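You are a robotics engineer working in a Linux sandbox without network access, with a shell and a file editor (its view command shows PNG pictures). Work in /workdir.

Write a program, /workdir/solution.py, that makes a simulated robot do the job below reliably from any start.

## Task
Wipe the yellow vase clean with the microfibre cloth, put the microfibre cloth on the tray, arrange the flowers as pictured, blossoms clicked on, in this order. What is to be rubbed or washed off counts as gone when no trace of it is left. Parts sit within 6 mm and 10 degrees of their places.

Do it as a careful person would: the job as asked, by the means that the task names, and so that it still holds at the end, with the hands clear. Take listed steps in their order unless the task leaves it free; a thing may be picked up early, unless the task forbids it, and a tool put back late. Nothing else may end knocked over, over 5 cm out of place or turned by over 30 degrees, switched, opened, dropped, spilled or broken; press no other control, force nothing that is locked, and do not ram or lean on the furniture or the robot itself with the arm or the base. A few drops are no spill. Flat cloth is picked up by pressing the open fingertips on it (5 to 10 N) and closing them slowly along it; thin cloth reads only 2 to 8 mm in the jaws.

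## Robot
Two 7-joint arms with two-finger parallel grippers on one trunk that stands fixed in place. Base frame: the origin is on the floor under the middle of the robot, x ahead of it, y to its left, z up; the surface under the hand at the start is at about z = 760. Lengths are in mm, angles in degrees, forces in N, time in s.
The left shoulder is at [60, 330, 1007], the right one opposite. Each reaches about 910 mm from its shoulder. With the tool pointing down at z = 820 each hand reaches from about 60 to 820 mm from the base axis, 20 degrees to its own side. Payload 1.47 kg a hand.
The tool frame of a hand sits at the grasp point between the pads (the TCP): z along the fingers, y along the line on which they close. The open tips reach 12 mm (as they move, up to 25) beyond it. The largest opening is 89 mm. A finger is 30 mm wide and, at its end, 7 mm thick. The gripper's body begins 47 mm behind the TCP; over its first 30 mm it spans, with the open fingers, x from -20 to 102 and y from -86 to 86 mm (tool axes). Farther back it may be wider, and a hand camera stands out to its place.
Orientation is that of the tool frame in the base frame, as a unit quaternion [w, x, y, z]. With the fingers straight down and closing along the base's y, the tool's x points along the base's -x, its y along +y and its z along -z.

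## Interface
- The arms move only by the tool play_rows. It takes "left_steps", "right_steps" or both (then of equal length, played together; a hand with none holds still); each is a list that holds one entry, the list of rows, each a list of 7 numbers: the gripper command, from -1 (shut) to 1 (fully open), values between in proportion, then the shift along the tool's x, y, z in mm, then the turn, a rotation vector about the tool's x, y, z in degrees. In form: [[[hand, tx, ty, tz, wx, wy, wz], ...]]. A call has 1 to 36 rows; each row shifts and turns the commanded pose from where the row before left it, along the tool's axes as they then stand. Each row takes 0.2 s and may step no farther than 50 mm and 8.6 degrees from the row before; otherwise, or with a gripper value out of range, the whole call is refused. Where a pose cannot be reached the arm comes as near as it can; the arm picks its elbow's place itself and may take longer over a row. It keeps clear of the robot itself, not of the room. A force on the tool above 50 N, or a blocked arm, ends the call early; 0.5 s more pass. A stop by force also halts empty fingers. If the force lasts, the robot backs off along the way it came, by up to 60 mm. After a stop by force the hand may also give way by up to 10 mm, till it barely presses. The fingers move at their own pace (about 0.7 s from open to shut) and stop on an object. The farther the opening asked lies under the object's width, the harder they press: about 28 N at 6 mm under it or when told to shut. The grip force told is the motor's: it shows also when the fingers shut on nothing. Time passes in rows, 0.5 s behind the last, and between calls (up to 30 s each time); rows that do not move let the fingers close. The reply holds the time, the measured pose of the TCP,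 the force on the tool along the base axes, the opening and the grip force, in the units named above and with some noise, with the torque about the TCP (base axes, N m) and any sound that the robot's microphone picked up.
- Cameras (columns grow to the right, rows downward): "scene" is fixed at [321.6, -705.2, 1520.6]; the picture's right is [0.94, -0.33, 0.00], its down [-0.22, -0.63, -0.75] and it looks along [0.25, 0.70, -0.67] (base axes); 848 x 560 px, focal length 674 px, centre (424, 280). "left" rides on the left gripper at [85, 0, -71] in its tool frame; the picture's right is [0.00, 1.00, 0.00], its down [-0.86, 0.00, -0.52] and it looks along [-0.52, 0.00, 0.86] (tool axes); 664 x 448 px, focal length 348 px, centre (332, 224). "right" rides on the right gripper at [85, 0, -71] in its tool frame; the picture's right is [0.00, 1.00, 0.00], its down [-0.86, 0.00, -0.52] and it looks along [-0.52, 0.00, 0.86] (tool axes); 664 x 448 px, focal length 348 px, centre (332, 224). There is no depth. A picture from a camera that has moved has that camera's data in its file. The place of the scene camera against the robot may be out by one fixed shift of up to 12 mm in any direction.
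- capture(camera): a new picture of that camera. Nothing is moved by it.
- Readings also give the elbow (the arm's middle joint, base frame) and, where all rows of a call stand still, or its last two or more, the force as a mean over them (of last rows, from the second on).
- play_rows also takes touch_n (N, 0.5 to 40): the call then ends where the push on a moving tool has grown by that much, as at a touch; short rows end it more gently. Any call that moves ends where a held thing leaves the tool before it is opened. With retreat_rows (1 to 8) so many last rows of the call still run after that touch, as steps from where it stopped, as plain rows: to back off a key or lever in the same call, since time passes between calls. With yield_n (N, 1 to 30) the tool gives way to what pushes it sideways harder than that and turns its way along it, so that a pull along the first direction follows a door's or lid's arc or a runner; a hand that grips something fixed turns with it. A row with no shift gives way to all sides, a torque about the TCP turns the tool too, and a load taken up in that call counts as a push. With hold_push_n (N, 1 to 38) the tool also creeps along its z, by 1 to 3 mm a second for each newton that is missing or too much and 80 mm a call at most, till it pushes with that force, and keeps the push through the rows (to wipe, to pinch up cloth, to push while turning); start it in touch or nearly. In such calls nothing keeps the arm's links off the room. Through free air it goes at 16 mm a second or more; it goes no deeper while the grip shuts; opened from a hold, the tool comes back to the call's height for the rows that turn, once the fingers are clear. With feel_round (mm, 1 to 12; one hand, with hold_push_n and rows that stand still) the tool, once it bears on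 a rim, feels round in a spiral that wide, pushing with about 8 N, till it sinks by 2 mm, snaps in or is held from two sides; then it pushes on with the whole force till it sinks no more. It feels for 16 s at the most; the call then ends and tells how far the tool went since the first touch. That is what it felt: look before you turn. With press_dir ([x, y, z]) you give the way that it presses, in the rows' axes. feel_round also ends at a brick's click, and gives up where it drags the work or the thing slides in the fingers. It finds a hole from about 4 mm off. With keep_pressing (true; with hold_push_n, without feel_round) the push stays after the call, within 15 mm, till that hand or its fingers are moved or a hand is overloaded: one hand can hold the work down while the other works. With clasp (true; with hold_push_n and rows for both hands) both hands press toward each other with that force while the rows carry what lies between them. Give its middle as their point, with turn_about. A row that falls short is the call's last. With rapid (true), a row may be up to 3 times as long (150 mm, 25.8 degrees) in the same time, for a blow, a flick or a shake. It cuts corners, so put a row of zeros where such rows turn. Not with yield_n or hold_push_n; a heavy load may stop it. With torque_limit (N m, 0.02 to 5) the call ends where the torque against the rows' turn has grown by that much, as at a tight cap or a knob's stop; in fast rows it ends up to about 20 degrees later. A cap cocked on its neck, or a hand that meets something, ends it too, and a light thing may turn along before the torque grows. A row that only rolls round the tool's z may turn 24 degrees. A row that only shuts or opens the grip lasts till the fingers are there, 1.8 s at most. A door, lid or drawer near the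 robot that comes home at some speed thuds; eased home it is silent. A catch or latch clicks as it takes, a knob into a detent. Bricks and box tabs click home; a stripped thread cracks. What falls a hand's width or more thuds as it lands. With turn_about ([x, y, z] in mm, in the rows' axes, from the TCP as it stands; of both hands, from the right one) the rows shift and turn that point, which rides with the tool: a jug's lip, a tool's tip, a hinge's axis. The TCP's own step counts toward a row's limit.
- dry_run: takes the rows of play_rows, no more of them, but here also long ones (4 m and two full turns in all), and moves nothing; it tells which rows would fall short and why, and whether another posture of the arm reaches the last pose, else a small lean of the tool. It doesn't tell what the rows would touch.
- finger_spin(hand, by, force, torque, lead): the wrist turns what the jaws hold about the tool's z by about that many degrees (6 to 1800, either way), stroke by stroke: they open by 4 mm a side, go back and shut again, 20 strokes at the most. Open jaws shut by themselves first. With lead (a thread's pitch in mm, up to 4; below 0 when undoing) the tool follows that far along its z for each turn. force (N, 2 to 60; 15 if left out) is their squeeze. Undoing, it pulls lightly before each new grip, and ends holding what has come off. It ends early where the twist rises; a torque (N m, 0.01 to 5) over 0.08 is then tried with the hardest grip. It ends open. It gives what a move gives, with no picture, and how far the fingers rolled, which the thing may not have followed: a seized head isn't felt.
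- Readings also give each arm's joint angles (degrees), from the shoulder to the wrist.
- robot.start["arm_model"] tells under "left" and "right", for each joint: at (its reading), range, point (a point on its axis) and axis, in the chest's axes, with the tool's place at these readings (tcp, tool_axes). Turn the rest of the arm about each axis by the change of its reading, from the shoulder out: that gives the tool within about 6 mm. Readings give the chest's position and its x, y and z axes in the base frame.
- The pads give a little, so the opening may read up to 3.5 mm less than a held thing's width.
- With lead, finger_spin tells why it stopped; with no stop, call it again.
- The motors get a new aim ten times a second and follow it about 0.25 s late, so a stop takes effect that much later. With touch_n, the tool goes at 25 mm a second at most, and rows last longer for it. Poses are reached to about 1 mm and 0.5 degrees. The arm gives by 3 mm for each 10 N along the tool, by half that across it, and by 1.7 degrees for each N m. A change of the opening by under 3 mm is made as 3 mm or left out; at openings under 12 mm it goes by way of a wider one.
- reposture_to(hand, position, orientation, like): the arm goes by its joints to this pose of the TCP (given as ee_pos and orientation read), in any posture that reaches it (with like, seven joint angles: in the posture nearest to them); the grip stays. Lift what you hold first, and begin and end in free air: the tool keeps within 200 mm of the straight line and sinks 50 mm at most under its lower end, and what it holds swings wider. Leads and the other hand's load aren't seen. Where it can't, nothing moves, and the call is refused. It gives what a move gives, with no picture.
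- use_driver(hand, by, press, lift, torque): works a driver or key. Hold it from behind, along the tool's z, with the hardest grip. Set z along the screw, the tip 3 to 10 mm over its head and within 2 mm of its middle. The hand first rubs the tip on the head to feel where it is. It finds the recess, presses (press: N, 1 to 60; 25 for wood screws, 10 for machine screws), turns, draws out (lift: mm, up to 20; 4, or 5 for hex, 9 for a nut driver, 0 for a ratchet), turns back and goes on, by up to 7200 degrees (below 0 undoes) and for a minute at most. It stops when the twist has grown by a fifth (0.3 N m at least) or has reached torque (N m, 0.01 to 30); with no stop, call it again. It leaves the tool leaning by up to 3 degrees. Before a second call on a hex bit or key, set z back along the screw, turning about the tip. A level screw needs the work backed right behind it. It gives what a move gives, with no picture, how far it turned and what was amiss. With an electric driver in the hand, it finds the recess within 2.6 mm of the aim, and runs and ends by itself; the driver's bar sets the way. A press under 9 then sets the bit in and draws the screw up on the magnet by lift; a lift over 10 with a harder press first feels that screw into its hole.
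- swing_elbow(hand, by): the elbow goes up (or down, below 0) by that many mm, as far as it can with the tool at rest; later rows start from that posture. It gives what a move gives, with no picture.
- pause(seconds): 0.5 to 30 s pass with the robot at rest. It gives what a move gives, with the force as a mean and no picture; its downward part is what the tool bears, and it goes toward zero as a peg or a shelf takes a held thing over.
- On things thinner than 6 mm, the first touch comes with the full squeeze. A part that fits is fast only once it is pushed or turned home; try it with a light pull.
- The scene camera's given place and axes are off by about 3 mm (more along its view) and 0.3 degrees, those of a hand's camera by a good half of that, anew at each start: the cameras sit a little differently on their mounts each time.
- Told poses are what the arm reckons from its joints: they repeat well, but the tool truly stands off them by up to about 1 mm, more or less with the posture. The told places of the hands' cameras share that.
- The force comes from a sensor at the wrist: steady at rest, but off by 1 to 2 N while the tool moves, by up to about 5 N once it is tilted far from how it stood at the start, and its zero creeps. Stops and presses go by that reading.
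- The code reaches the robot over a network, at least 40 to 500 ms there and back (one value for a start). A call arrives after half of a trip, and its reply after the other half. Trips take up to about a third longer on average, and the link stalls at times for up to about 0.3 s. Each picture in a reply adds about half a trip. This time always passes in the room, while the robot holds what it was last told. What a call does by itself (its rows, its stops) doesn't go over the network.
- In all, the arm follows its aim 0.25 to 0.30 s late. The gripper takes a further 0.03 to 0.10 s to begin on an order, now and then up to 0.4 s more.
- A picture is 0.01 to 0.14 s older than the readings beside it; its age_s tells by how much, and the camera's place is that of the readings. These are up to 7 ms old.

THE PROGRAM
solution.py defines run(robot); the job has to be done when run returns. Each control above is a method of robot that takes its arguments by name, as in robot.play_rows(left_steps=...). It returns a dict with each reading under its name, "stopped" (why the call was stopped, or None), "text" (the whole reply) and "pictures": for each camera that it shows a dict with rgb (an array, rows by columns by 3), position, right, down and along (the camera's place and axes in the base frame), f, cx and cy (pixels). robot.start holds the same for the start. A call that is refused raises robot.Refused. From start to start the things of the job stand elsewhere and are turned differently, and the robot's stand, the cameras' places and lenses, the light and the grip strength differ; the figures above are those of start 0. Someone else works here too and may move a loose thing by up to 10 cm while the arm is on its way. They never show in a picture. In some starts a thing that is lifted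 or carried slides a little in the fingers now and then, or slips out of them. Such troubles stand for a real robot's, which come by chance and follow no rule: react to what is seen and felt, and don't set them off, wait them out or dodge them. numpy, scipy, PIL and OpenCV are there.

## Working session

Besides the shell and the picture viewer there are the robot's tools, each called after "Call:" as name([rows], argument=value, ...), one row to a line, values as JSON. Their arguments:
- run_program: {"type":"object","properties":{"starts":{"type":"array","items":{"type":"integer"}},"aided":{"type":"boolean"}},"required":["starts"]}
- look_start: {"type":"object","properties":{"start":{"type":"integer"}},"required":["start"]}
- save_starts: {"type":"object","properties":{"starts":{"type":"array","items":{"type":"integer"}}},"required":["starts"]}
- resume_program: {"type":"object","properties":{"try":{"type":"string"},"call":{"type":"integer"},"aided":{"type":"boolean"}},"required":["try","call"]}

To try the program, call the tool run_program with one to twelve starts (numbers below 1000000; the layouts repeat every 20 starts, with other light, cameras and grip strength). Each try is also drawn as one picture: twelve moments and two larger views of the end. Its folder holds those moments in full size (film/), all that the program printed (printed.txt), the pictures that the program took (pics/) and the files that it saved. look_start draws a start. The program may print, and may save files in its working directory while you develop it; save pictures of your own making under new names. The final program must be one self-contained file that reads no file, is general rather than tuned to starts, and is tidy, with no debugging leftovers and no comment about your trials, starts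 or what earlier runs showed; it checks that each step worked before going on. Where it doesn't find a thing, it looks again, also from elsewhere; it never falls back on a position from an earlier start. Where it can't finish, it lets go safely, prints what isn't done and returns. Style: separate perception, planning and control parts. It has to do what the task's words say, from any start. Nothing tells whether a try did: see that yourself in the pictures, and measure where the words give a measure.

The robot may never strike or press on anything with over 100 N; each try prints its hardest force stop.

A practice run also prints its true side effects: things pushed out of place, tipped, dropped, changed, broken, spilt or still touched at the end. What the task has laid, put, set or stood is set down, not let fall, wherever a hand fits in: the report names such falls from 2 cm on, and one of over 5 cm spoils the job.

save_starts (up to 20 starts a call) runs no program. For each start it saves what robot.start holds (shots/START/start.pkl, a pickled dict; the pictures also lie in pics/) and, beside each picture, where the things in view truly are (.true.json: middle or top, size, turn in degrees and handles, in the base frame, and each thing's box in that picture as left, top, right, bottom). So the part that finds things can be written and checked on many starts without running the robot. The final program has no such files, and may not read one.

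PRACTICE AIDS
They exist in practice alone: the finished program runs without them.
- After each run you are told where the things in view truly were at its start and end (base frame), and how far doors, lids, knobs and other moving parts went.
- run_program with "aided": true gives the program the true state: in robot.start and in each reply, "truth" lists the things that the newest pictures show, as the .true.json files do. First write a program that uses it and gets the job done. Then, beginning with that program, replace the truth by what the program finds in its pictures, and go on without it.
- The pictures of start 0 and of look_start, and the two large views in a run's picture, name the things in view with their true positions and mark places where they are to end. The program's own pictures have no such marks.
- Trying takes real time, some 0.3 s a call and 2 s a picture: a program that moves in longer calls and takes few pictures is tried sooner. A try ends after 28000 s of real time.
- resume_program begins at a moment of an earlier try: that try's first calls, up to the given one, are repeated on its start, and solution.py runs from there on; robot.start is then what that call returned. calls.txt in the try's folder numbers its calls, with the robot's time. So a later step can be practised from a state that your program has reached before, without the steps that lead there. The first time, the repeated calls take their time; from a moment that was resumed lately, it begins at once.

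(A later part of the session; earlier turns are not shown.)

```bash
cd /workdir; sed -n 1,330p src/c_see.py
```

```text
# =============================================================================
# Perception: pictures, colours and the fitting of shapes
# =============================================================================
def ramp(values, low, high):
    return np.clip((values - low) / (high - low), 0, 1)


def above_neighbours(values, size):
    """The values less the median of so many pixels around."""
    values = values - np.median(values[::8, ::8])
    steps = np.clip(128 + 70 * values, 0, 255).astype(np.uint8)
    return values - (cv2.medianBlur(steps, size) - 127.5) / 70


def colour_map(name, logs):
    """How much each pixel looks like the named colour; a step of 1 is a clear edge.

    Lamps and daylight change the warmth of a surface, but hardly its tint.
    """
    red, blue, light = logs[..., 0] - logs[..., 1], logs[..., 2] - logs[..., 1], logs.mean(2)
    tint, warmth = 0.85 * red + 0.5 * blue, 0.5 * red - 0.85 * blue
    green = ramp(tint, -0.14, -0.5)
    plain = ramp(np.abs(tint + 0.05), 0.3, 0.15) * ramp(light, 3.7, 4.2)

    def above_usual(values):
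        usual = np.median(values[::4, ::4][plain[::4, ::4] > 0.5 * plain.max()])
        return plain * np.maximum(values - usual + 0.7, 0)

    makers = {
        "green": lambda: green,
        "holder": lambda: green * ramp(warmth, 0.3, 0.15),
        "cloth": lambda: ramp(red, -0.7, -0.9) * ramp(blue, 0.0, -0.1),
        "pink": lambda: ramp(np.minimum(tint, red + 0.7 * blue), 0.06, 0.28),
        "blue": lambda: ramp(blue, 0.2, 0.5),
        "stain": lambda: ramp(above_neighbours(tint + 0.5 * blue, 25), 0.02, 0.2),
        "odd": lambda: ramp(np.abs(above_neighbours(light, 61)), 0.08, 0.3) * ramp(np.abs(tint + 0.05), 0.25, 0.15),
        "gold": lambda: ramp(warmth, 0.25, 0.7) * ramp(red, 0.0, 0.15),
        "light": lambda: 1.5 * light,
        "top": lambda: ramp(light - np.percentile(light[::4, ::4], 65), -0.75, -0.35),
        "brown": lambda: 5 * np.minimum(red, 0.4),
        "any": lambda: np.dstack([3.5 * light, 5 * tint, 4 * warmth]),
        "white": lambda: above_usual(2 * light - 5 * warmth + 12 * tint),
        "yellow": lambda: above_usual(1.5 * light + 2 * warmth - 12 * tint),
        "wood": lambda: above_usual(7 * np.minimum(warmth, 0.4) + 6 * tint + 0.5 * light),
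        "pale": lambda: above_usual(1.5 * light - 5 * warmth),
    }
    return makers[name]().astype(np.float32)


class View:
    """A picture with its camera; what the given convex pieces cover counts as unseen."""

    def __init__(self, picture, pieces):
        self.position, self.focal = np.array(picture["position"], float), float(picture["f"])
        self.axes = unit([picture["right"], picture["down"], picture["along"]])
        lens = np.array([[self.focal, 0, picture["cx"] - 0.5], [0, self.focal, picture["cy"] - 0.5], [0, 0, 1]])
        self.matrix = lens @ np.hstack([self.axes, -self.axes @ self.position[:, None]])
        self.layers = [np.log(cv2.GaussianBlur(picture["rgb"].astype(np.float32), (0, 0), 0.7) + 8)]
        self.hidden, self.maps, self.masked = np.zeros(picture["rgb"].shape[:2], np.uint8), {}, {}
        for piece in pieces:
            self._hide(piece)

    def _hide(self, points):
        pixels, depths = self.project(points)
        if (depths > 20).sum() > 2:
            cv2.fillConvexPoly(self.hidden, cv2.convexHull(pixels[depths > 20].round().astype(np.int32)), 1)

    def without(self, pieces):
        """The same view with what the convex pieces cover unseen too."""
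        view = copy.copy(self)
        view.hidden, view.masked = self.hidden.copy(), {}
        for piece in pieces:
            view._hide(piece)
        return view

    def within(self, place):
        """The same view for things that are given in the frame of that place."""
        view = copy.copy(self)
        view.position, view.axes = carry(inverse(place), self.position), self.axes @ place[:3, :3]
        view.matrix = self.matrix @ place
        return view

    def shared_with(self, views):
        """A view of those colours that other views from this hand show too, which are those of its load."""
        view = copy.copy(self)
        view.layers, view.maps, view.masked = [layer for other in (self, *views) for layer in other.layers], {}, {}
        return view

    def project(self, points):
        """Pixels and depths of points."""
        scaled = points @ self.matrix[:, :3].T + self.matrix[:, 3]
        return scaled[..., :2] / np.maximum(scaled[..., 2:], 1), scaled[..., 2]

    def frames(self, points, margin=0.0):
        """Whether the points lie in the picture, or within so many mm of it."""
        pixels, depths = self.project(points)
        half = np.array(self.hidden.shape[::-1]) / 2
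        excess = (np.abs(pixels - half) - half).max(-1)
        return (depths > 20) & (excess * depths < margin * self.focal)

    def sample(self, colour, places, points):
        """The colour map at the points of a thing at each of the places; NaN where unseen."""
        if colour not in self.maps:
            self.maps[colour] = np.min([colour_map(colour, layer) for layer in self.layers], axis=0)
        if colour not in self.masked:
            self.masked[colour] = self.maps[colour].copy()
            self.masked[colour][self.hidden > 0] = np.nan
        matrices = (self.matrix @ places).astype(np.float32)
        across, down, depth = (matrices[:, i, :3] @ points.T.astype(np.float32) + matrices[:, i, 3:]
                               for i in range(3))
        scale = 1 / np.maximum(depth, 1)
        return cv2.remap(self.masked[colour], across * scale, down * scale, cv2.INTER_LINEAR, borderValue=[np.nan] * 4)

    def outline(self, place, pieces, covers, width):
        """Points just inside and outside the joint outline of convex pieces, in the thing's frame."""
        hulls, rims = [], []
        for piece in [*pieces, *covers]:
            pixels = self.project(carry(place, piece))[0]
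            order = cv2.convexHull(pixels.astype(np.float32), returnPoints=False)[:, 0]
            order = np.append(order, order[0])
            sides = np.diff(pixels[order], axis=0)
            normals = unit(sides[:, ::-1] * (1, -1))
            hulls.append((normals, dot(normals, pixels[order[:-1]])))
            run = np.append(0, np.cumsum(norm(sides)))
            stops = np.arange(0.5, int(np.clip(run[-1] / 3, 6, 70))) * run[-1] / int(np.clip(run[-1] / 3, 6, 70))
            points = np.stack([np.interp(stops, run, c) for c in piece[order].T], 1)
            rims.append((points, normals[np.searchsorted(run, stops) - 1]))
        inner, outer = [], []
        for own, (points, normals) in enumerate(rims[:len(pieces)]):
            pixels, depths = self.project(carry(place, points))
            free = np.ones(len(points), bool)
            for other, (facing, offsets) in enumerate(hulls):
                if other != own:
                    free &= ((pixels + width * normals) @ facing.T - offsets).max(1) > 0.5 * width
            steps = (normals * (width * depths / self.focal)[:, None]) @ self.axes[:2] @ place[:3, :3]
            inner.append((points - steps)[free])
            outer.append((points + steps)[free])
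        return np.vstack([*inner, pieces[0][:1]]), np.vstack([*outer, pieces[0][:1]])


@dataclass
class Cue:
    """Points of a thing that show more of a colour than their partners, or than a half.

    With the colour "any", every difference from the partners counts.
    """
    colour: str
    inner: np.ndarray
    outer: np.ndarray = None
    weight: float = 1.0


@dataclass
class Look:
    """How a thing shows in pictures: by the outline of its convex pieces and by further cues."""
    colour: str
    pieces: list
    cues: list = field(default_factory=list)
    covers: list = field(default_factory=list)
    reach: float = 60.0
    weight: float = 1.0   # how much the colour counts along the outline
    edge: float = 0.0     # how much a step of any kind counts there
    details: tuple = ()   # looks of portions that count on their own

    def cues_in(self, view, place, width):
        inner, outer = view.outline(place, self.pieces, self.covers, width)
        cues = [Cue(self.colour, inner, outer, self.weight), Cue("any", inner, outer, self.edge), *self.cues]
        return ([cue for cue in cues if cue.weight and len(cue.inner) > 1]
                + [cue for detail in self.details for cue in detail.cues_in(view, place, width)])


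def agreement(views, cues, places, reach=60.0):
    """How well each of the places agrees with the views, up to about 0.7; cues has a list for each view."""
    total, weight = np.zeros(len(places)), np.full(len(places), 1e-6)
    for view, listed in zip(views, cues):
        shown = np.flatnonzero(view.frames(origin(places), reach))
        for cue in listed:
            weight += 0.2 * cue.weight / len(views)
            for part in (shown[i:i + 20000] for i in range(0, len(shown), 20000)):
                steps = view.sample(cue.colour, places[part], cue.inner)
                if cue.outer is None:
                    steps = 2 * steps - 1
                else:
                    steps = steps - view.sample(cue.colour, places[part], cue.outer)
                if cue.colour == "any":
                    steps = norm(steps) - 0.25
                known = np.isfinite(steps)
                total[part] += cue.weight * np.tanh(1.2 * np.where(known, steps, 0)).mean(1)
                weight[part] += cue.weight * (0.1 + 0.9 * known.mean(1))
    return total / weight


def nudged(place, changes, pivot, across):
    """The place after rows of a shift and a rotation vector.

    They count along its own axes (or with y toward across), about the point at pivot on its z axis.
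    """
    sideways = axis_of(place, 0) if across is None else np.cross(across, axis_of(place))
    hinge = frame(carry(place, pivot * Z), axis_of(place), sideways)
    moves = pose(changes[..., :3], Rotation.from_rotvec(changes[..., 3:], degrees=True).as_matrix())
    return hinge @ moves @ inverse(hinge) @ place


def match(views, look, place):
    """How well the views agree with a thing at that place."""
    return float(agreement(views, [look.cues_in(view, place, 1.5) for view in views], place[None], np.inf)[0])


def fit(views, look, place, spread, pivot=0.0, across=None, stiffness=0.01,
        widths=(4, 3, 2.5, 2, 1.5, 1.5, 1, 1, 1, 1), start=None):
    """The pose near the given one that agrees best with the views, and that agreement.

    spread tells how far the pose may be off, as a row for nudged; start, in shares of it, narrows
    the search. Widths are the cues' sizes in pixels, round by round.
    """
    views = [view for view in views if view.frames(carry(place, pivot * Z), look.reach)]
    if not views:
        return place, 0.0
    random, spread = np.random.default_rng(0), np.array(spread, float)
    mean, scatter = (np.zeros(6), np.eye(6)) if start is None else (start, 0.12 * np.eye(6))
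    for width in widths:
        cues = [look.cues_in(view, nudged(place, mean * spread, pivot, across), width) for view in views]
        trials = random.multivariate_normal(mean, scatter, 150) * (spread > 0)
        scores = agreement(views, cues, nudged(place, trials * spread, pivot, across), np.inf)
        best = trials[np.argsort(stiffness * dot(trials, trials) - scores)[:15]]
        scatter = 0.3 * scatter + 0.7 * (best - mean).T @ (best - mean) / len(best)
        mean = best.mean(0)
    place = nudged(place, mean * spread, pivot, across)
    return place, match(views, look, place)


def leading(places, scores, count, apart, points=np.zeros((1, 3))):
    """Indices of the best places whose given points keep apart."""
    order, chosen = np.argsort(-scores)[:4000], []
    spots = carry(places[order], points)
    while len(order) and len(chosen) < count:
        chosen.append(order[0])
        distances = norm(spots - spots[0]).mean(1)
        order, spots = order[distances > apart], spots[distances > apart]
    return chosen


def search(views, cues, places, count, apart, reach=60.0, **options):
    """The best of many places, by cues that are alike in all views."""
    scores = agreement(views, [cues] * len(views), places, reach)
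    return places[leading(places, scores, count, apart, **options)]


# =============================================================================
# Perception: how the things look
# =============================================================================
def rod(radius, low, high):
    return np.vstack([ring(radius, low), ring(radius, high)])


def along(*heights):
    return np.multiply.outer(np.array(heights, float), Z)


def slab(size, low, high):
    return np.stack(grid((-size[0] / 2, size[0] / 2), (-size[1] / 2, size[1] / 2), (low, high)), 1)


def border(corners, width, count=8):
    """Points within and beyond the sides of a flat, upright-cornered outline."""
    share = np.linspace(0.1, 0.9, count)[:, None]
    inner, outer = [], []
    for a, b in zip(corners, np.roll(corners, 1, 0)):
        out = width * unit((a + b) / 2 - corners.mean(0))
        inner.append(a + share * (b - a) - out)
        outer.append(a + share * (b - a) + out)
    return np.vstack(inner), np.vstack(outer)


def top_corners(size):
    return np.array([(-1, -1, 2), (-1, 1, 2), (1, 1, 2), (1, -1, 2)]) * size / 2


def hole_cue(mouths, radius, weight, depth=0.0):
    """Dark holes in lighter rings."""
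    return Cue("light", carry(mouths, ring(radius, 0.0, 8)).reshape(-1, 3),
               carry(mouths, ring(0.3 * radius, -depth, 8)).reshape(-1, 3), weight)


def blossom_look(colour, edge):
    centre = Cue("gold", ring(1.2, 17.7, 8), ring(5.5, 17.7, 8), 0.35)
    return Look(colour, [TUBE, *carry(turn(Z, np.arange(5) * 72.0), PETAL)], [centre], reach=15, edge=edge)


TUBE = rod(6, 0, 17)
STEM = rod(2.25, 0, 52)
BUD = np.vstack([ring(2.5, 93), rod(BUD_WIDTH / 2, 99, BUD_TOP)])
PEG = rod(2.8, BUD_TOP, SPRIG_LENGTH)
LEAVES = np.vstack([ring(2.5, 44), ring(14, 62), ring(18, 80), ring(17, 97)])
SPRIG_BODY = Cue("green", np.vstack([along(5, 15, 25, 35, 45, 55, 65, 75, 85, 102, 108, 114),
                                    ring(5, 64, 4), ring(6, 74, 4)]), weight=0.6)
SPRIG_LOOK = Look("green", [STEM, BUD, PEG], [SPRIG_BODY], [LEAVES])
BLOSSOM_LOOKS = {"pink": blossom_look("pink", 0.0), "white": blossom_look("white", 0.6)}
HOLDER_LOOK = Look("green", [rod(38, 21, 25), rod(28, 0, 21), *carry(HOLDER_MOUTHS, rod(6.2, -25, 0))],
                   [hole_cue(HOLDER_MOUTHS, 4.8, 1.0, 1.5),
                    Cue("light", ring(28.5, 25, 24), ring(24.5, 25, 24), 0.3)], reach=20)
VASE_THROAT = Cue("light", ring(32, 137), ring(12, 120), 0.5)  # dark within the light rim
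VASE_LOOK = Look("yellow", [np.vstack([ring(r, h, 32) for r, h in zip(VASE_RADII[i:j], VASE_HEIGHTS[i:j])])
                            for i, j in ((0, 7), (6, 9), (8, 11))], [VASE_THROAT], reach=20)
STAND_LOOK = Look("wood", [slab(STAND_SIZE, 0, STAND_SIZE[2])], [hole_cue(pose(STAND_SOCKETS), 7, 0.6)], reach=100)
TRAY_LOOK = Look("pale", [slab(TRAY_SIZE, 0, TRAY_SIZE[2])] + [
    slab(size, 0, TRAY_RIM) + (x, y, 0) for size, x, y in (
        ((4, TRAY_SIZE[1]), -179.5, 0), ((4, TRAY_SIZE[1]), 179.5, 0), ((TRAY_SIZE[0], 4), 0, 133))], reach=150)
LEAFLET_LOOK = Look("pale", [LEAFLET_FACE], reach=200)
BOTTLE_LOOK = Look("blue", [rod(BOTTLE_RADIUS - 3, 8, 130)], reach=40)
PART_LOOKS = {"holder": HOLDER_LOOK, "sprig": SPRIG_LOOK, **BLOSSOM_LOOKS}
# A sprig from its side, where its top stands free; from its top, where the bud stands before the leaves;
# and from behind, where the stem's end stands free.
TOP_LOOK = Look("green", [BUD, PEG], [Cue("green", along(*range(58, 98, 4)), weight=0.3),
                                      Cue("green", along(*range(101, 117, 2)), along(*range(123, 139, 2)), 0.4)],
                [LEAVES], reach=120, edge=0.3, details=[Look("green", [PEG], covers=[BUD], weight=0.5)])
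BUD_BODY = Cue("green", np.vstack([along(65, 75, 85, 102, 108, 114), ring(4, 105, 6)]), weight=0.3)
BUD_LOOK = Look("green", [BUD, PEG], [BUD_BODY], reach=120, weight=0.3, edge=1.0,
                details=[Look("green", [piece], weight=0.0, edge=0.4) for piece in (PEG, ring(BUD_WIDTH / 2, BUD_TOP))])
STEM_LOOK = Look("green", [STEM, BUD, PEG], [Cue("green", along(*range(2, 30, 3)), along(*range(-9, -37, -3)), 0.6)],
                 [LEAVES], details=[Look("green", [rod(2.25, 0, 2)], covers=[rod(2.4, 4, 52)], weight=0.6)])
HELD_LOOKS = {"holder": HOLDER_LOOK, "sprig": STEM_LOOK,
              **{colour: replace(look, weight=0.5, edge=1.0) for colour, look in BLOSSOM_LOOKS.items()}}


# =============================================================================
# Perception: finding the things
# =============================================================================
FAINT, CLEAR, SURE = 0.18, 0.3, 0.45  # agreements: worth a closer look, confirmed, and beyond doubt
FARTHEST = 860.0                      # the hands reach no farther ahead
```

```bash
cd /workdir; sed -n 330,660p src/c_see.py; cat src/b_shapes.py
```

```text
FARTHEST = 860.0                      # the hands reach no farther ahead
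SURE_OF_BUD = 0.54                    # leaves have many edges, so a bud has to agree better


def spots(step, around=None, radius=150.0):
    """Points at the table's height, all over the reach of the arms or around a point."""
    if around is None:
        return np.stack(grid(np.arange(120, 1050, step), np.arange(-700, 560, step), [TABLE_Z]), 1)
    span = np.arange(-radius, radius + 1, step)
    return np.stack(grid(span + around[0], span + around[1], [TABLE_Z]), 1)


def turned(points, turns):
    """Every one of the turns at every one of the points."""
    return (pose(points)[:, None] @ turns).reshape(-1, 4, 4)


def coloured(views, colour, points, least):
    """Those of the points that show the colour in most views."""
    return points[agreement(views, [[Cue(colour, np.zeros((1, 3)))]] * len(views), pose(points), 0.0) > least]


def best_fit(views, look, places, spread, **options):
    """The best fit from several starts, and its agreement."""
    return max((fit(views, look, place, spread, **options) for place in places),
               key=lambda found: found[1], default=(None, 0.0))


def find_flat(views, look, corners, yaws):
    """A board, tray or sheet with the given corners."""
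    cue = Cue(look.colour, *border(corners, 18))
    starts = search(views, [cue], turned(spots(22), turn(Z, yaws)), 8, 60, look.reach, points=corners)
    return best_fit(views, look, starts, (14, 14, 0, 0, 0, 6), widths=(12, 10, 8, 6, 5, 4, 3, 2, 2, 1.5),
                    stiffness=0.002)


def find_stand(views):
    place, _ = find_flat(views, STAND_LOOK, top_corners(STAND_SIZE), np.arange(0, 90, 10))
    return best_fit(views, STAND_LOOK, place @ turn(Z, np.arange(4) * 90.0), (6, 6, 0, 0, 0, 2))


def find_tray(views):
    place, _ = find_flat(views, TRAY_LOOK, top_corners(TRAY_SIZE), np.arange(0, 180, 10))
    return best_fit(views, TRAY_LOOK, place @ turn(Z, (0, 180)), (5, 5, 0, 0, 0, 1.5))


def find_leaflet(views):
    return find_flat(views, LEAFLET_LOOK, LEAFLET_FACE, np.arange(-45, 46, 5))


def find_bottle(views):
    starts = search(views, [Cue("blue", rod(20, 20, 110))], pose(spots(15)), 1, 50)
    return best_fit(views, BOTTLE_LOOK, starts, (12, 12, 0, 0, 0, 0), widths=(8, 6, 4, 3, 2, 2))


def find_cloth(views):
    """The middle of the cloth on the table, and how large it is against the folded one."""
    points = coloured(views, "cloth", spots(5) + 20 * Z, 0.0)
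    if len(points) < 10:
        return None, 0.0
    points = points[norm(points - np.median(points, 0)) < 2.2 * CLOTH_RADIUS]
    return points.mean(0) - 20 * Z, len(points) * 25 / (2 * CLOTH_RADIUS) ** 2


def find_vase(views, around=None):
    points = spots(8, around)
    cues = [Cue("yellow", ring(28, 55, 12), ring(85, 10, 12)), replace(VASE_THROAT, weight=1.5)]
    starts = search(views, cues, pose(points[points[:, 0] < FARTHEST]), 8, 30, 20.0)
    place, _ = best_fit(views, VASE_LOOK, starts, (10, 10, 0, 0, 0, 0), widths=(10, 8, 6, 4, 3, 2), stiffness=0.002)
    return fit(views, VASE_LOOK, place, (2, 2, 0, 0, 0, 0), widths=(2, 2, 1.5, 1.5, 1.5))


def find_table(views):
    """The table's front right corner, with the top along its x and y."""
    front, side = np.outer(np.arange(30, 800, 30), Y), np.outer(np.arange(20, 330, 20), X)

    def edges(width):
        return [Cue("top", front + (width + 10) * X, front - width * X), Cue("top", front + 50 * X, None, 0.5),
                Cue("top", side + width * Y, side - width * Y, 0.5)]

    corners = spots(20)
    place = search(views, edges(22), turned(corners[corners[:, 0] < 500], turn(Z, np.arange(-15, 16, 3))), 1, 1, 400)
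    band = Cue("brown", np.vstack([front + 4 * X] * 2), np.vstack([front + 18 * X, front - 10 * X]), 2.0)
    dx, dy, yaw = grid(np.arange(-24, 121, 3), np.arange(-24, 25, 6), np.arange(-4, 4.1, 0.5))
    places = place @ pose(np.outer(dx, X) + np.outer(dy, Y)) @ turn(Z, yaw)
    return search(views, [*edges(5), band], places, 1, 1, 400)[0]


@dataclass
class Ground:
    """The poses of what stands about on the table."""
    table: np.ndarray
    stand: np.ndarray
    tray: np.ndarray
    leaflet: np.ndarray
    bottle: np.ndarray

    @classmethod
    def find(cls, views, known=None):
        """Find it all; what is hidden now counts as unmoved, if it is known."""
        places = {"table": known.table if known else find_table(views)}
        for name, finder, least in (("stand", find_stand, 0.25), ("tray", find_tray, 0.25),
                                    ("leaflet", find_leaflet, 0.2), ("bottle", find_bottle, 0.08)):
            place, score = finder(views)
            if score < least and not known:
                raise Trouble(f"the {name} is not seen")
            places[name] = place if score >= least else getattr(known, name)
        return cls(**places)

    def inside(self, points):
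        """How far the points lie within the table's edges."""
        return carry(inverse(self.table), points)[..., :2].min(-1)

    def height(self, points, margin=0.0):
        """The height of the surface under the points, with the stand and the tray grown by a margin."""
        heights = np.full(np.shape(points)[:-1], TABLE_Z)
        for place, size in ((self.tray, TRAY_SIZE), (self.stand, STAND_SIZE)):
            inside = (np.abs(carry(inverse(place), points))[..., :2] < size[:2] / 2 + margin).all(-1)
            heights = np.where(inside, TABLE_Z + size[2], heights)
        return heights

    def socket_of(self, part):
        """The pose in which the part would stand upright in a socket of the stand, if it is a sprig in one."""
        seats = self.stand @ pose(STAND_SOCKETS * (1, 1, 0) + STAND_SIZE * Z)
        gaps = norm((origin(seats) - carry(part.place, SPRIG_SINKS * Z))[:, :2])
        return seats[gaps.argmin()] if part.kind == "sprig" and axis_of(part.place)[2] > 0.9 and gaps.min() < 15 else None

    def settle(self, part):
        """Lift the part's pose out of the surface that it lies on."""
        points = carry(part.place, np.vstack(PART_LOOKS[part.kind].pieces))
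        part.place = shifted(part.place, np.clip((self.height(points, -5) - points[:, 2]).max(), 0, 5) * Z)
        return part

    def open_spots(self, step, around=None, radius=150.0, margin=-25.0):
        """Points on the surfaces where a loose thing may lie; near an edge on both levels."""
        points = spots(step, around, radius)
        by_leaflet = carry(inverse(self.leaflet), points)
        points = points[(self.inside(points) > margin) & (points[:, 0] < FARTHEST)
                        & ((by_leaflet[:, 0] < LEAFLET_FACE[0, 0] - margin)
                           | (np.abs(by_leaflet[:, 1]) > LEAFLET_FACE[1, 1] + margin))]
        levels = [points * (1, 1, 0) + np.outer(self.height(points, edge), Z) for edge in (-20, 20)]
        return np.unique(np.vstack(levels), axis=0)


def holder_finder(views, kind, points):
    """A search for the holder, upright or leaning, with its underside near one of the points."""
    places = pose(coloured(views, "green", points + 25 * Z, 0.0) - 25 * Z)
    rough = replace(PART_LOOKS[kind], cues=[])
    leans = np.vstack([[np.eye(4)], turn(heading(np.arange(0, 360, 45)), 12)])
    variants = (pose(25 * Z) @ leans[:, None] @ turn(Z, np.arange(0, 90, 10)) @ pose(-25 * Z)).reshape(-1, 4, 4)

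    def best(views):
        starts = search(views, [Cue("holder", ring(32, 25), ring(46, 20))], places, 2, 30, 0.0)
        place, _ = best_fit(views, rough, starts, (5, 5, 6, 12, 12, 0), pivot=25, widths=(5, 4, 3, 3, 2, 2))
        if place is None:
            return None, 0.0
        starts = search(views, HOLDER_LOOK.cues, place @ variants, 4, 6, points=origin(HOLDER_MOUTHS))
        return best_fit(views, HOLDER_LOOK, starts, (2, 2, 3, 7, 7, 6), pivot=25)

    return best


def sprig_finder(views, kind, points):
    """A search for a sprig that stands or lies with its leaves over one of the points."""
    line = along(5, 15, 25, 35, 104, 112)
    cues = [SPRIG_BODY, Cue("green", np.vstack([line, line]), np.vstack([line + 10 * Y, line - 10 * Y]))]
    postures = []
    for height, elevation, step in ((14, 8, 10), (28, 22, 10), (20, -19, 10), (64, 85, 60)):
        ways = frame(np.zeros(3), heading(np.arange(0, 360, step), elevation)) @ pose(-65 * Z)
        places = turned(coloured(views, "green", points + height * Z, 0.0), ways)
        postures.append(places[np.argsort(-agreement(views, [cues] * len(views), places))[:1500]])

    def best(views):
        starts = np.vstack([search(views, cues, places, 2, 15, points=along(0, 118)) for places in postures])
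        starts = search(views, cues, starts, 6, 5, points=along(0, 118))
        return best_fit(views, PART_LOOKS[kind], starts, (5, 3, 4, 5, 7, 0), pivot=60)

    return best


def blossom_finder(views, colour, points):
    """A search for a blossom of that colour that stands or lies at one of the points."""
    look = PART_LOOKS[colour]
    upright = turn(Z, np.arange(0, 72, 12))
    lying = tipped(np.arange(0, 360, 15))
    body = np.vstack([ring(5, 14, 8), ring(10, 18, 8)])
    blobs = [([Cue(colour, body, ring(25, 12)), Cue("gold", ring(1.2, 16, 8), ring(6.5, 16, 8), 0.5)], colour)]
    if colour == "white":  # seen from its shaded side, it is darker than the table
        blobs.append(([Cue("odd", body, ring(28, 12))], "odd"))
    blobs = [(cues, pose(coloured(views, name, points + 15 * Z, -0.1) - 15 * Z)) for cues, name in blobs]
    shape = [Cue(colour, np.vstack([ring(3, 3, 6), ring(3, 9, 6)]), np.vstack([ring(13, 3, 6), ring(9, -7, 6)])),
             Cue(colour, ring(13.5, 21.5, 15), ring(21, 24, 15)), *look.cues]

    def best(views):
        found = []
        seeds = [origin(search(views, cues, places, 3 if colour == "pink" else 12, 15, 0.0)) for cues, places in blobs]
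        for middle in (seed for rank in itertools.zip_longest(*seeds) for seed in rank if seed is not None):
            near = points[norm(points - middle) < 13]
            for ways, tries, spread in ((upright, 1, (2.5, 2.5, 2, 3, 3, 14)), (lying, 2, (2, 3, 3, 8, 4, 16))):
                starts = search(views, shape, turned(near, ways), tries, 7, 0.0, points=along(0, 22))
                found.append(best_fit(views, look, starts, spread, pivot=15))
            if max(score for _, score in found) > SURE:
                break
        return max(found, key=lambda pair: pair[1], default=(None, 0.0))

    return best


def part_pieces(parts):
    """Convex pieces that cover the parts with a little to spare."""
    return [carry(part.place, piece + 2 * unit(piece - piece.mean(0)) + 2 * unit(piece * (1, 1, 0)))
            for part in parts for piece in (*PART_LOOKS[part.kind].pieces, *PART_LOOKS[part.kind].covers)]


def blanked(views, pieces):
    return [view.without(pieces) for view in views]


def find_parts(views, kind, points, count):
    """Up to so many parts of a kind, the clearest first; each is blanked out before the next is looked for."""
    best = {"holder": holder_finder, "sprig": sprig_finder}.get(kind, blossom_finder)(views, kind, points)
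    found = []
    for _ in range(count):
        part = Part(kind, *best(views))
        if part.score < FAINT:
            break
        if kind == "sprig" or all(norm(part.middle() - other.middle()) > 20 for other in found):
            found.append(part)
        views = blanked(views, part_pieces([part]))
    return found


def refit_part(views, part, size=1.0):
    """The part as the views show it near its pose."""
    spread = {"holder": (3, 3, 3, 4, 4, 5), "sprig": (3, 3, 3, 4, 4, 0)}.get(part.kind, (2.5, 2.5, 2.5, 4, 4, 8))
    return Part(part.kind, *fit(views, PART_LOOKS[part.kind], part.place, np.multiply(spread, size),
                                PART_MIDDLES[part.kind]))


def track(views, look, place, spread, pivot, across=None):
    """The pose of a thing that was last known at that place, and its agreement; it may have slid far."""
    trials = np.random.default_rng(0).normal(size=(12000, 6)) * np.outer(np.linspace(0.3, 2.5, 12000), np.sign(spread))
    places = nudged(place, trials * spread, pivot, across)
    scores = agreement(views, [look.cues_in(view, place, 2.5) for view in views], places, np.inf)
    best = None
    for i in leading(places, scores - 0.03 * norm(trials), 4, 3, np.vstack(look.pieces)[::8]):
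        found = fit(views, look, place, spread, pivot, across, 0.007, (2.5, 2, 2, 1.5, 1.5, 1, 1, 1, 1, 1), trials[i])
        best = found if best is None or found[1] > best[1] + 0.02 else best
    return best


def find_held(seen, part, grip):
    """The part as it sits in the fingers, from views of that hand with their tool poses."""
    views = [view.within(tool) for view, tool in seen]
    if part.kind == "sprig":  # its end stands free only if the green behind it is taken away
        views = [views[-1].shared_with(views[:-1])]
    return Part(part.kind, *track(views, HELD_LOOKS[part.kind], part.place, grip.slack, grip.heights[0], Y))


def find_planted(views, look, seat, least):
    """The pose of a sprig that stands in its seat, where it may lean; or None if it agrees less than asked."""
    place, score = track(views, look, seat, (0, 0, 1.5, 2.2, 2.2, 0), SPRIG_SINKS / 2)
    in_seat = angle_between(axis_of(place), axis_of(seat)) < 7.5 and norm(origin(place) - origin(seat)) < 6
    return place if score > least and in_seat else None


def find_crowned(views, colour, seat):
    """The pose of a sprig in its seat, by the blossom on it and turned as that is; or None."""
    look, crown = replace(BLOSSOM_LOOKS[colour], reach=120), pose(BUD_TOP * Z)
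    place, score = track(views, look, seat @ crown, (0, 0, 1.5, 2.5, 2.5, 16), SPRIG_SINKS / 2 - BUD_TOP)
    return place @ inverse(crown) if score > CLEAR and angle_between(axis_of(place), axis_of(seat)) < 10 else None


def find_shown(views, sprig, grip, closing):
    """A sprig that a hand holds from its side, by its top; it may have swung about the line of closing."""
    found = None
    for swing in (1, 4):
        spread = np.add(grip.slack, (1, 1, 1, 1, 0, 0)) * (1, 1, 1, 1, swing, 0)
        part = Part("sprig", *track(views, TOP_LOOK, sprig.place, spread, grip.heights[0], closing))
        found = part if found is None or part.score > found.score + 0.03 else found
    return found


@dataclass
class Mark:
    """A mark on the vase's wall: its middle and its half sizes, as azimuth and height."""
    azimuth: float
    height: float
    sweep: float
    rise: float


def covered(seen, mark):
    """Whether the azimuths that are seen take in the whole mark."""
    wanted = mark.azimuth + np.linspace(-1, 1, 5)[:, None] * (mark.sweep + 10)
    return bool((np.abs(wrap(seen - wanted)).min(1, initial=180) < 2).all())


def find_mark(views, vase, least, within=None):
    """The largest mark of at least so many mm2 on the vase, or None; and the azimuths that are seen well."""
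    azimuths, heights = grid(np.arange(0, 360, 1.5), np.arange(24, 126, 1.5))
    points = origin(vase) + vase_radius(heights)[:, None] * heading(azimuths) + np.outer(heights, Z)
    slope = np.degrees(np.arctan((vase_radius(heights - 6) - vase_radius(heights + 6)) / 12))
    stain, best = np.zeros(len(points)), np.full(len(points), 0.3)
    for view in views:
        sight = view.position - points
        at_rim = points - origin(vase) + sight * ((VASE_HEIGHTS[-1] - heights) / sight[:, 2])[:, None]
        facing = dot(unit(sight), heading(azimuths, slope)) * (norm(at_rim[:, :2]) > VASE_RADII[-1] + 5)
        values = view.sample("stain", pose()[None], points)[0]
        better = (facing > best) & np.isfinite(values)
        stain[better], best[better] = values[better], facing[better]
    seen = (best > 0.3)[(heights > 55) & (heights < 100)].reshape(240, -1).mean(1) > 0.7
    if within:
        stain *= np.abs(wrap(azimuths - within.azimuth)) < within.sweep + 15
    marked = (stain > 0.5).reshape(240, -1)
    centre = 1.5 * ndimage.uniform_filter1d(marked.sum(1, float), 25, mode="wrap").argmax()
    offsets = wrap(azimuths - centre)
    chosen = marked.ravel() & (np.abs(offsets) < 35)
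    if 1.8 * chosen.sum() < least:
        return None, 1.5 * np.flatnonzero(seen)
    (left, right), (low, high) = (np.percentile(values[chosen], (2, 98)) for values in (offsets, heights))
    mark = Mark(centre + (left + right) / 2, (low + high) / 2, (right - left) / 2, (high - low) / 2)
    return mark, 1.5 * np.flatnonzero(seen)


# =============================================================================
# Shapes of the things and of the hand
# =============================================================================
TABLE_Z = 760.0

VASE_HEIGHTS = (0, 10, 25, 45, 60, 75, 90, 105, 120, 130, 144)
VASE_RADII = (28, 38, 47, 51.5, 50, 46, 40, 34, 31, 31.5, 36)
VASE_RIM_WIDTHS = (62, 80)

HOLDER_SEAT = 122.0          # height of the seated holder's underside in the vase
HOLDER_YAW = 45.0            # the leaflet shows the tubes on the diagonals ...
VASE_FRONT = 174.0           # ... of a vase whose marked side has this azimuth
# Mouths of the five tubes in the holder's frame, the middle one first; z points out.
HOLDER_MOUTHS = frame(
    np.vstack([56.0 * Z, ring(25.5, 33.7, 4)]),
    np.vstack([Z, heading(np.arange(4) * 90.0, 70.0)]))

# A sprig's frame sits at the end of its stem, with z toward the peg.
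SPRIG_LENGTH = 118.0
SPRIG_SINKS = 30.0
BUD_TOP, BUD_WIDTH = 111.0, 11.0

# A blossom's frame sits at the mouth of its tube, with z toward the petals and x to a petal's tip.
PETAL = np.array([(4.6, 0, 17), (6.1, 4.4, 16), (9.1, 7.5, 17.3), (12.8, 7.9, 20), (16.1, 5, 21.4), (18.1, 0, 22.8),
                  (15.8, -3.8, 23.5), (12, -6.8, 24), (7.5, -7.3, 22.5), (5.1, -4.6, 18)])
PETAL_HEIGHT = 22.0
PEG_SINKS = 7.0

# The frames of the stand, the tray and the leaflet sit on the table, with x away from their front.
STAND_SIZE = np.array([240.0, 220.0, 12.0])
STAND_SOCKETS = np.array([(90, 70, 40), (90, 0, 40), (90, -70, 40), (32, 35, 40), (32, -35, 40)], float)
STAND_PEGS = np.array([(-32, 71, 22), (-32, 19, 22), (-32, -34, 22), (-88, 71, 22), (-88, 19, 22)], float)
TRAY_SIZE, TRAY_RIM = np.array([363.0, 270.0, 5.0]), 30.0
LEAFLET_FACE = np.array([(-94, -210, 3), (-94, 210, 3), (38, 210, 265), (38, -210, 265)], float)
CLOTH_HEIGHT, CLOTH_RADIUS = 25.0, 62.0
BOTTLE_RADIUS, BOTTLE_HEIGHT = 38.0, 246.0

# Rods (two ends and a radius) that fill each kind of part, and the height of its middle.
BLOSSOM_RODS = [(5 * Z, 13 * Z, 6.5)] + [(19 * Z, tip, 6.0) for tip in ring(12.3, 20, 5)]
PART_RODS = {
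    "holder": [(12 * Z, carry(mouth, -5 * Z), 6.5) for mouth in HOLDER_MOUTHS]
    + [(a, b, 12.0) for a, b in zip(ring(27, 14, 8), np.roll(ring(27, 14, 8), 1, 0))],
    "sprig": [(2 * Z, 48 * Z, 2.5), (63 * Z, 84 * Z, 16.0), (102 * Z, 112 * Z, 6.0)],
    "pink": BLOSSOM_RODS,
    "white": BLOSSOM_RODS,
    "cloth": [(0 * Z, 0 * Z, CLOTH_RADIUS)],
}
NAMES = {"holder": "holder", "sprig": "sprig", "pink": "pink blossom", "white": "white blossom", "cloth": "cloth"}
PART_MIDDLES = {"holder": 28.0, "sprig": 59.0, "pink": 12.0, "white": 12.0}

SIDES = ("left", "right")
FULL_OPENING, EMPTY = 88.8, 1.5  # what the fingers read when open, and at most when shut on nothing
FINGER_BALLS = 23
CAMERA_IN_TOOL = pose([85.0, 0.0, -71.0], np.array(
    [[0, 1, 0], [-0.8552, 0, -0.5183], [-0.5183, 0, 0.8552]]).T)


@dataclass(eq=False)
class Part:
    """A part at a pose; score tells how clearly it was seen, and views holds the close ones that showed it there."""
    kind: str
    place: np.ndarray
    score: float = 1.0
    views: list = field(default_factory=list)

    def middle(self):
        return carry(self.place, PART_MIDDLES[self.kind] * Z)

    def rods(self):
        return [(carry(self.place, a), carry(self.place, b), radius) for a, b, radius in PART_RODS[self.kind]]

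    def balls(self):
        return np.array([(*centre, radius) for a, b, radius in self.rods()
                         for centre in np.linspace(a, b, int(norm(b - a) / max(radius, 7)) + 1)])


def tipped(azimuths):
    """Poses of a blossom that lies on its side, facing those ways."""
    return frame(10.5 * Z, heading(azimuths, 21), Z) @ pose(-14 * Z)


def finger_reach(opening):
    """How far the fingertips stand beyond the TCP."""
    return float(np.interp(opening, (0, 12, 30, 55, 72, 89), (24, 25, 24.5, 22, 18.5, 12)))


def hand_balls(opening):
    """Balls (x, y, z, radius) that fill the hand, in the tool frame; the fingers come first."""
    half, tip = opening / 2, finger_reach(opening)
    knuckle = np.array([0, np.interp(opening, (0, 30, 55, 89), (43, 56, 66, 76)),
                        np.interp(opening, (0, 30, 55, 89), (-45, -47, -53, -66)), 13])
    hinge = np.array([0, half + 11, tip - 44, 13])
    finger = [(x, half + 3.3, tip - z, 3.3) for x in (-12.3, -6, 0, 6, 12.3) for z in (3.3, 9)]
    finger += [(x, half + 6.3, tip - z, 6.5) for x in (-9.3, 0, 9.3) for z in (18, 27, 36)]
    finger += [hinge + (x, 0, 0, -3) for x in (-7, 7)] + [(hinge + knuckle) / 2, knuckle]
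    body = [(3, y, z, r) for y in (-27, 0, 27) for z, r in ((-68, 33), (-100, 37), (-130, 39))]
    camera = [(92, 0, -82, 27), (65, 0, -105, 15), (-46, 0, -92, 24), (-46, 0, -110, 24)]
    wrist = [(0, 0, -165, 50), (0, 45, -165, 20), (0, 0, -210, 55), (0, 0, -250, 58)]
    finger = np.array(finger, float)
    return np.vstack([finger, finger * (1, -1, 1, 1), body, camera, wrist])


def ball_pieces(balls):
    """Convex pieces around balls, given as rows of a centre and a radius."""
    corners = 1.08 * np.vstack([ring(1.0, 0.0, 8), ring(0.7, 0.7, 6), ring(0.7, -0.7, 6), Z, -Z])
    return [ball[:3] + ball[3] * corners for ball in balls]


def finger_pieces(opening):
    """Convex pieces that cover the fingers as the hand's camera sees them, in the tool frame."""
    half, tip = opening / 2, finger_reach(opening)
    hinge, _, knuckle = ball_pieces(hand_balls(opening)[FINGER_BALLS - 3:FINGER_BALLS])
    pieces = [np.stack(grid((-15.5, 15.5), (half - 0.7, half + thick), (tip - start, tip - end)), 1)
              for thick, start, end in ((7.5, -0.5, 15), (13.5, 12, 50))]
    pieces.append(np.vstack([hinge, knuckle]))
    return pieces + [piece * (1, -1, 1) for piece in pieces]


def vase_radius(height):
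    return np.interp(height, VASE_HEIGHTS, VASE_RADII)
```

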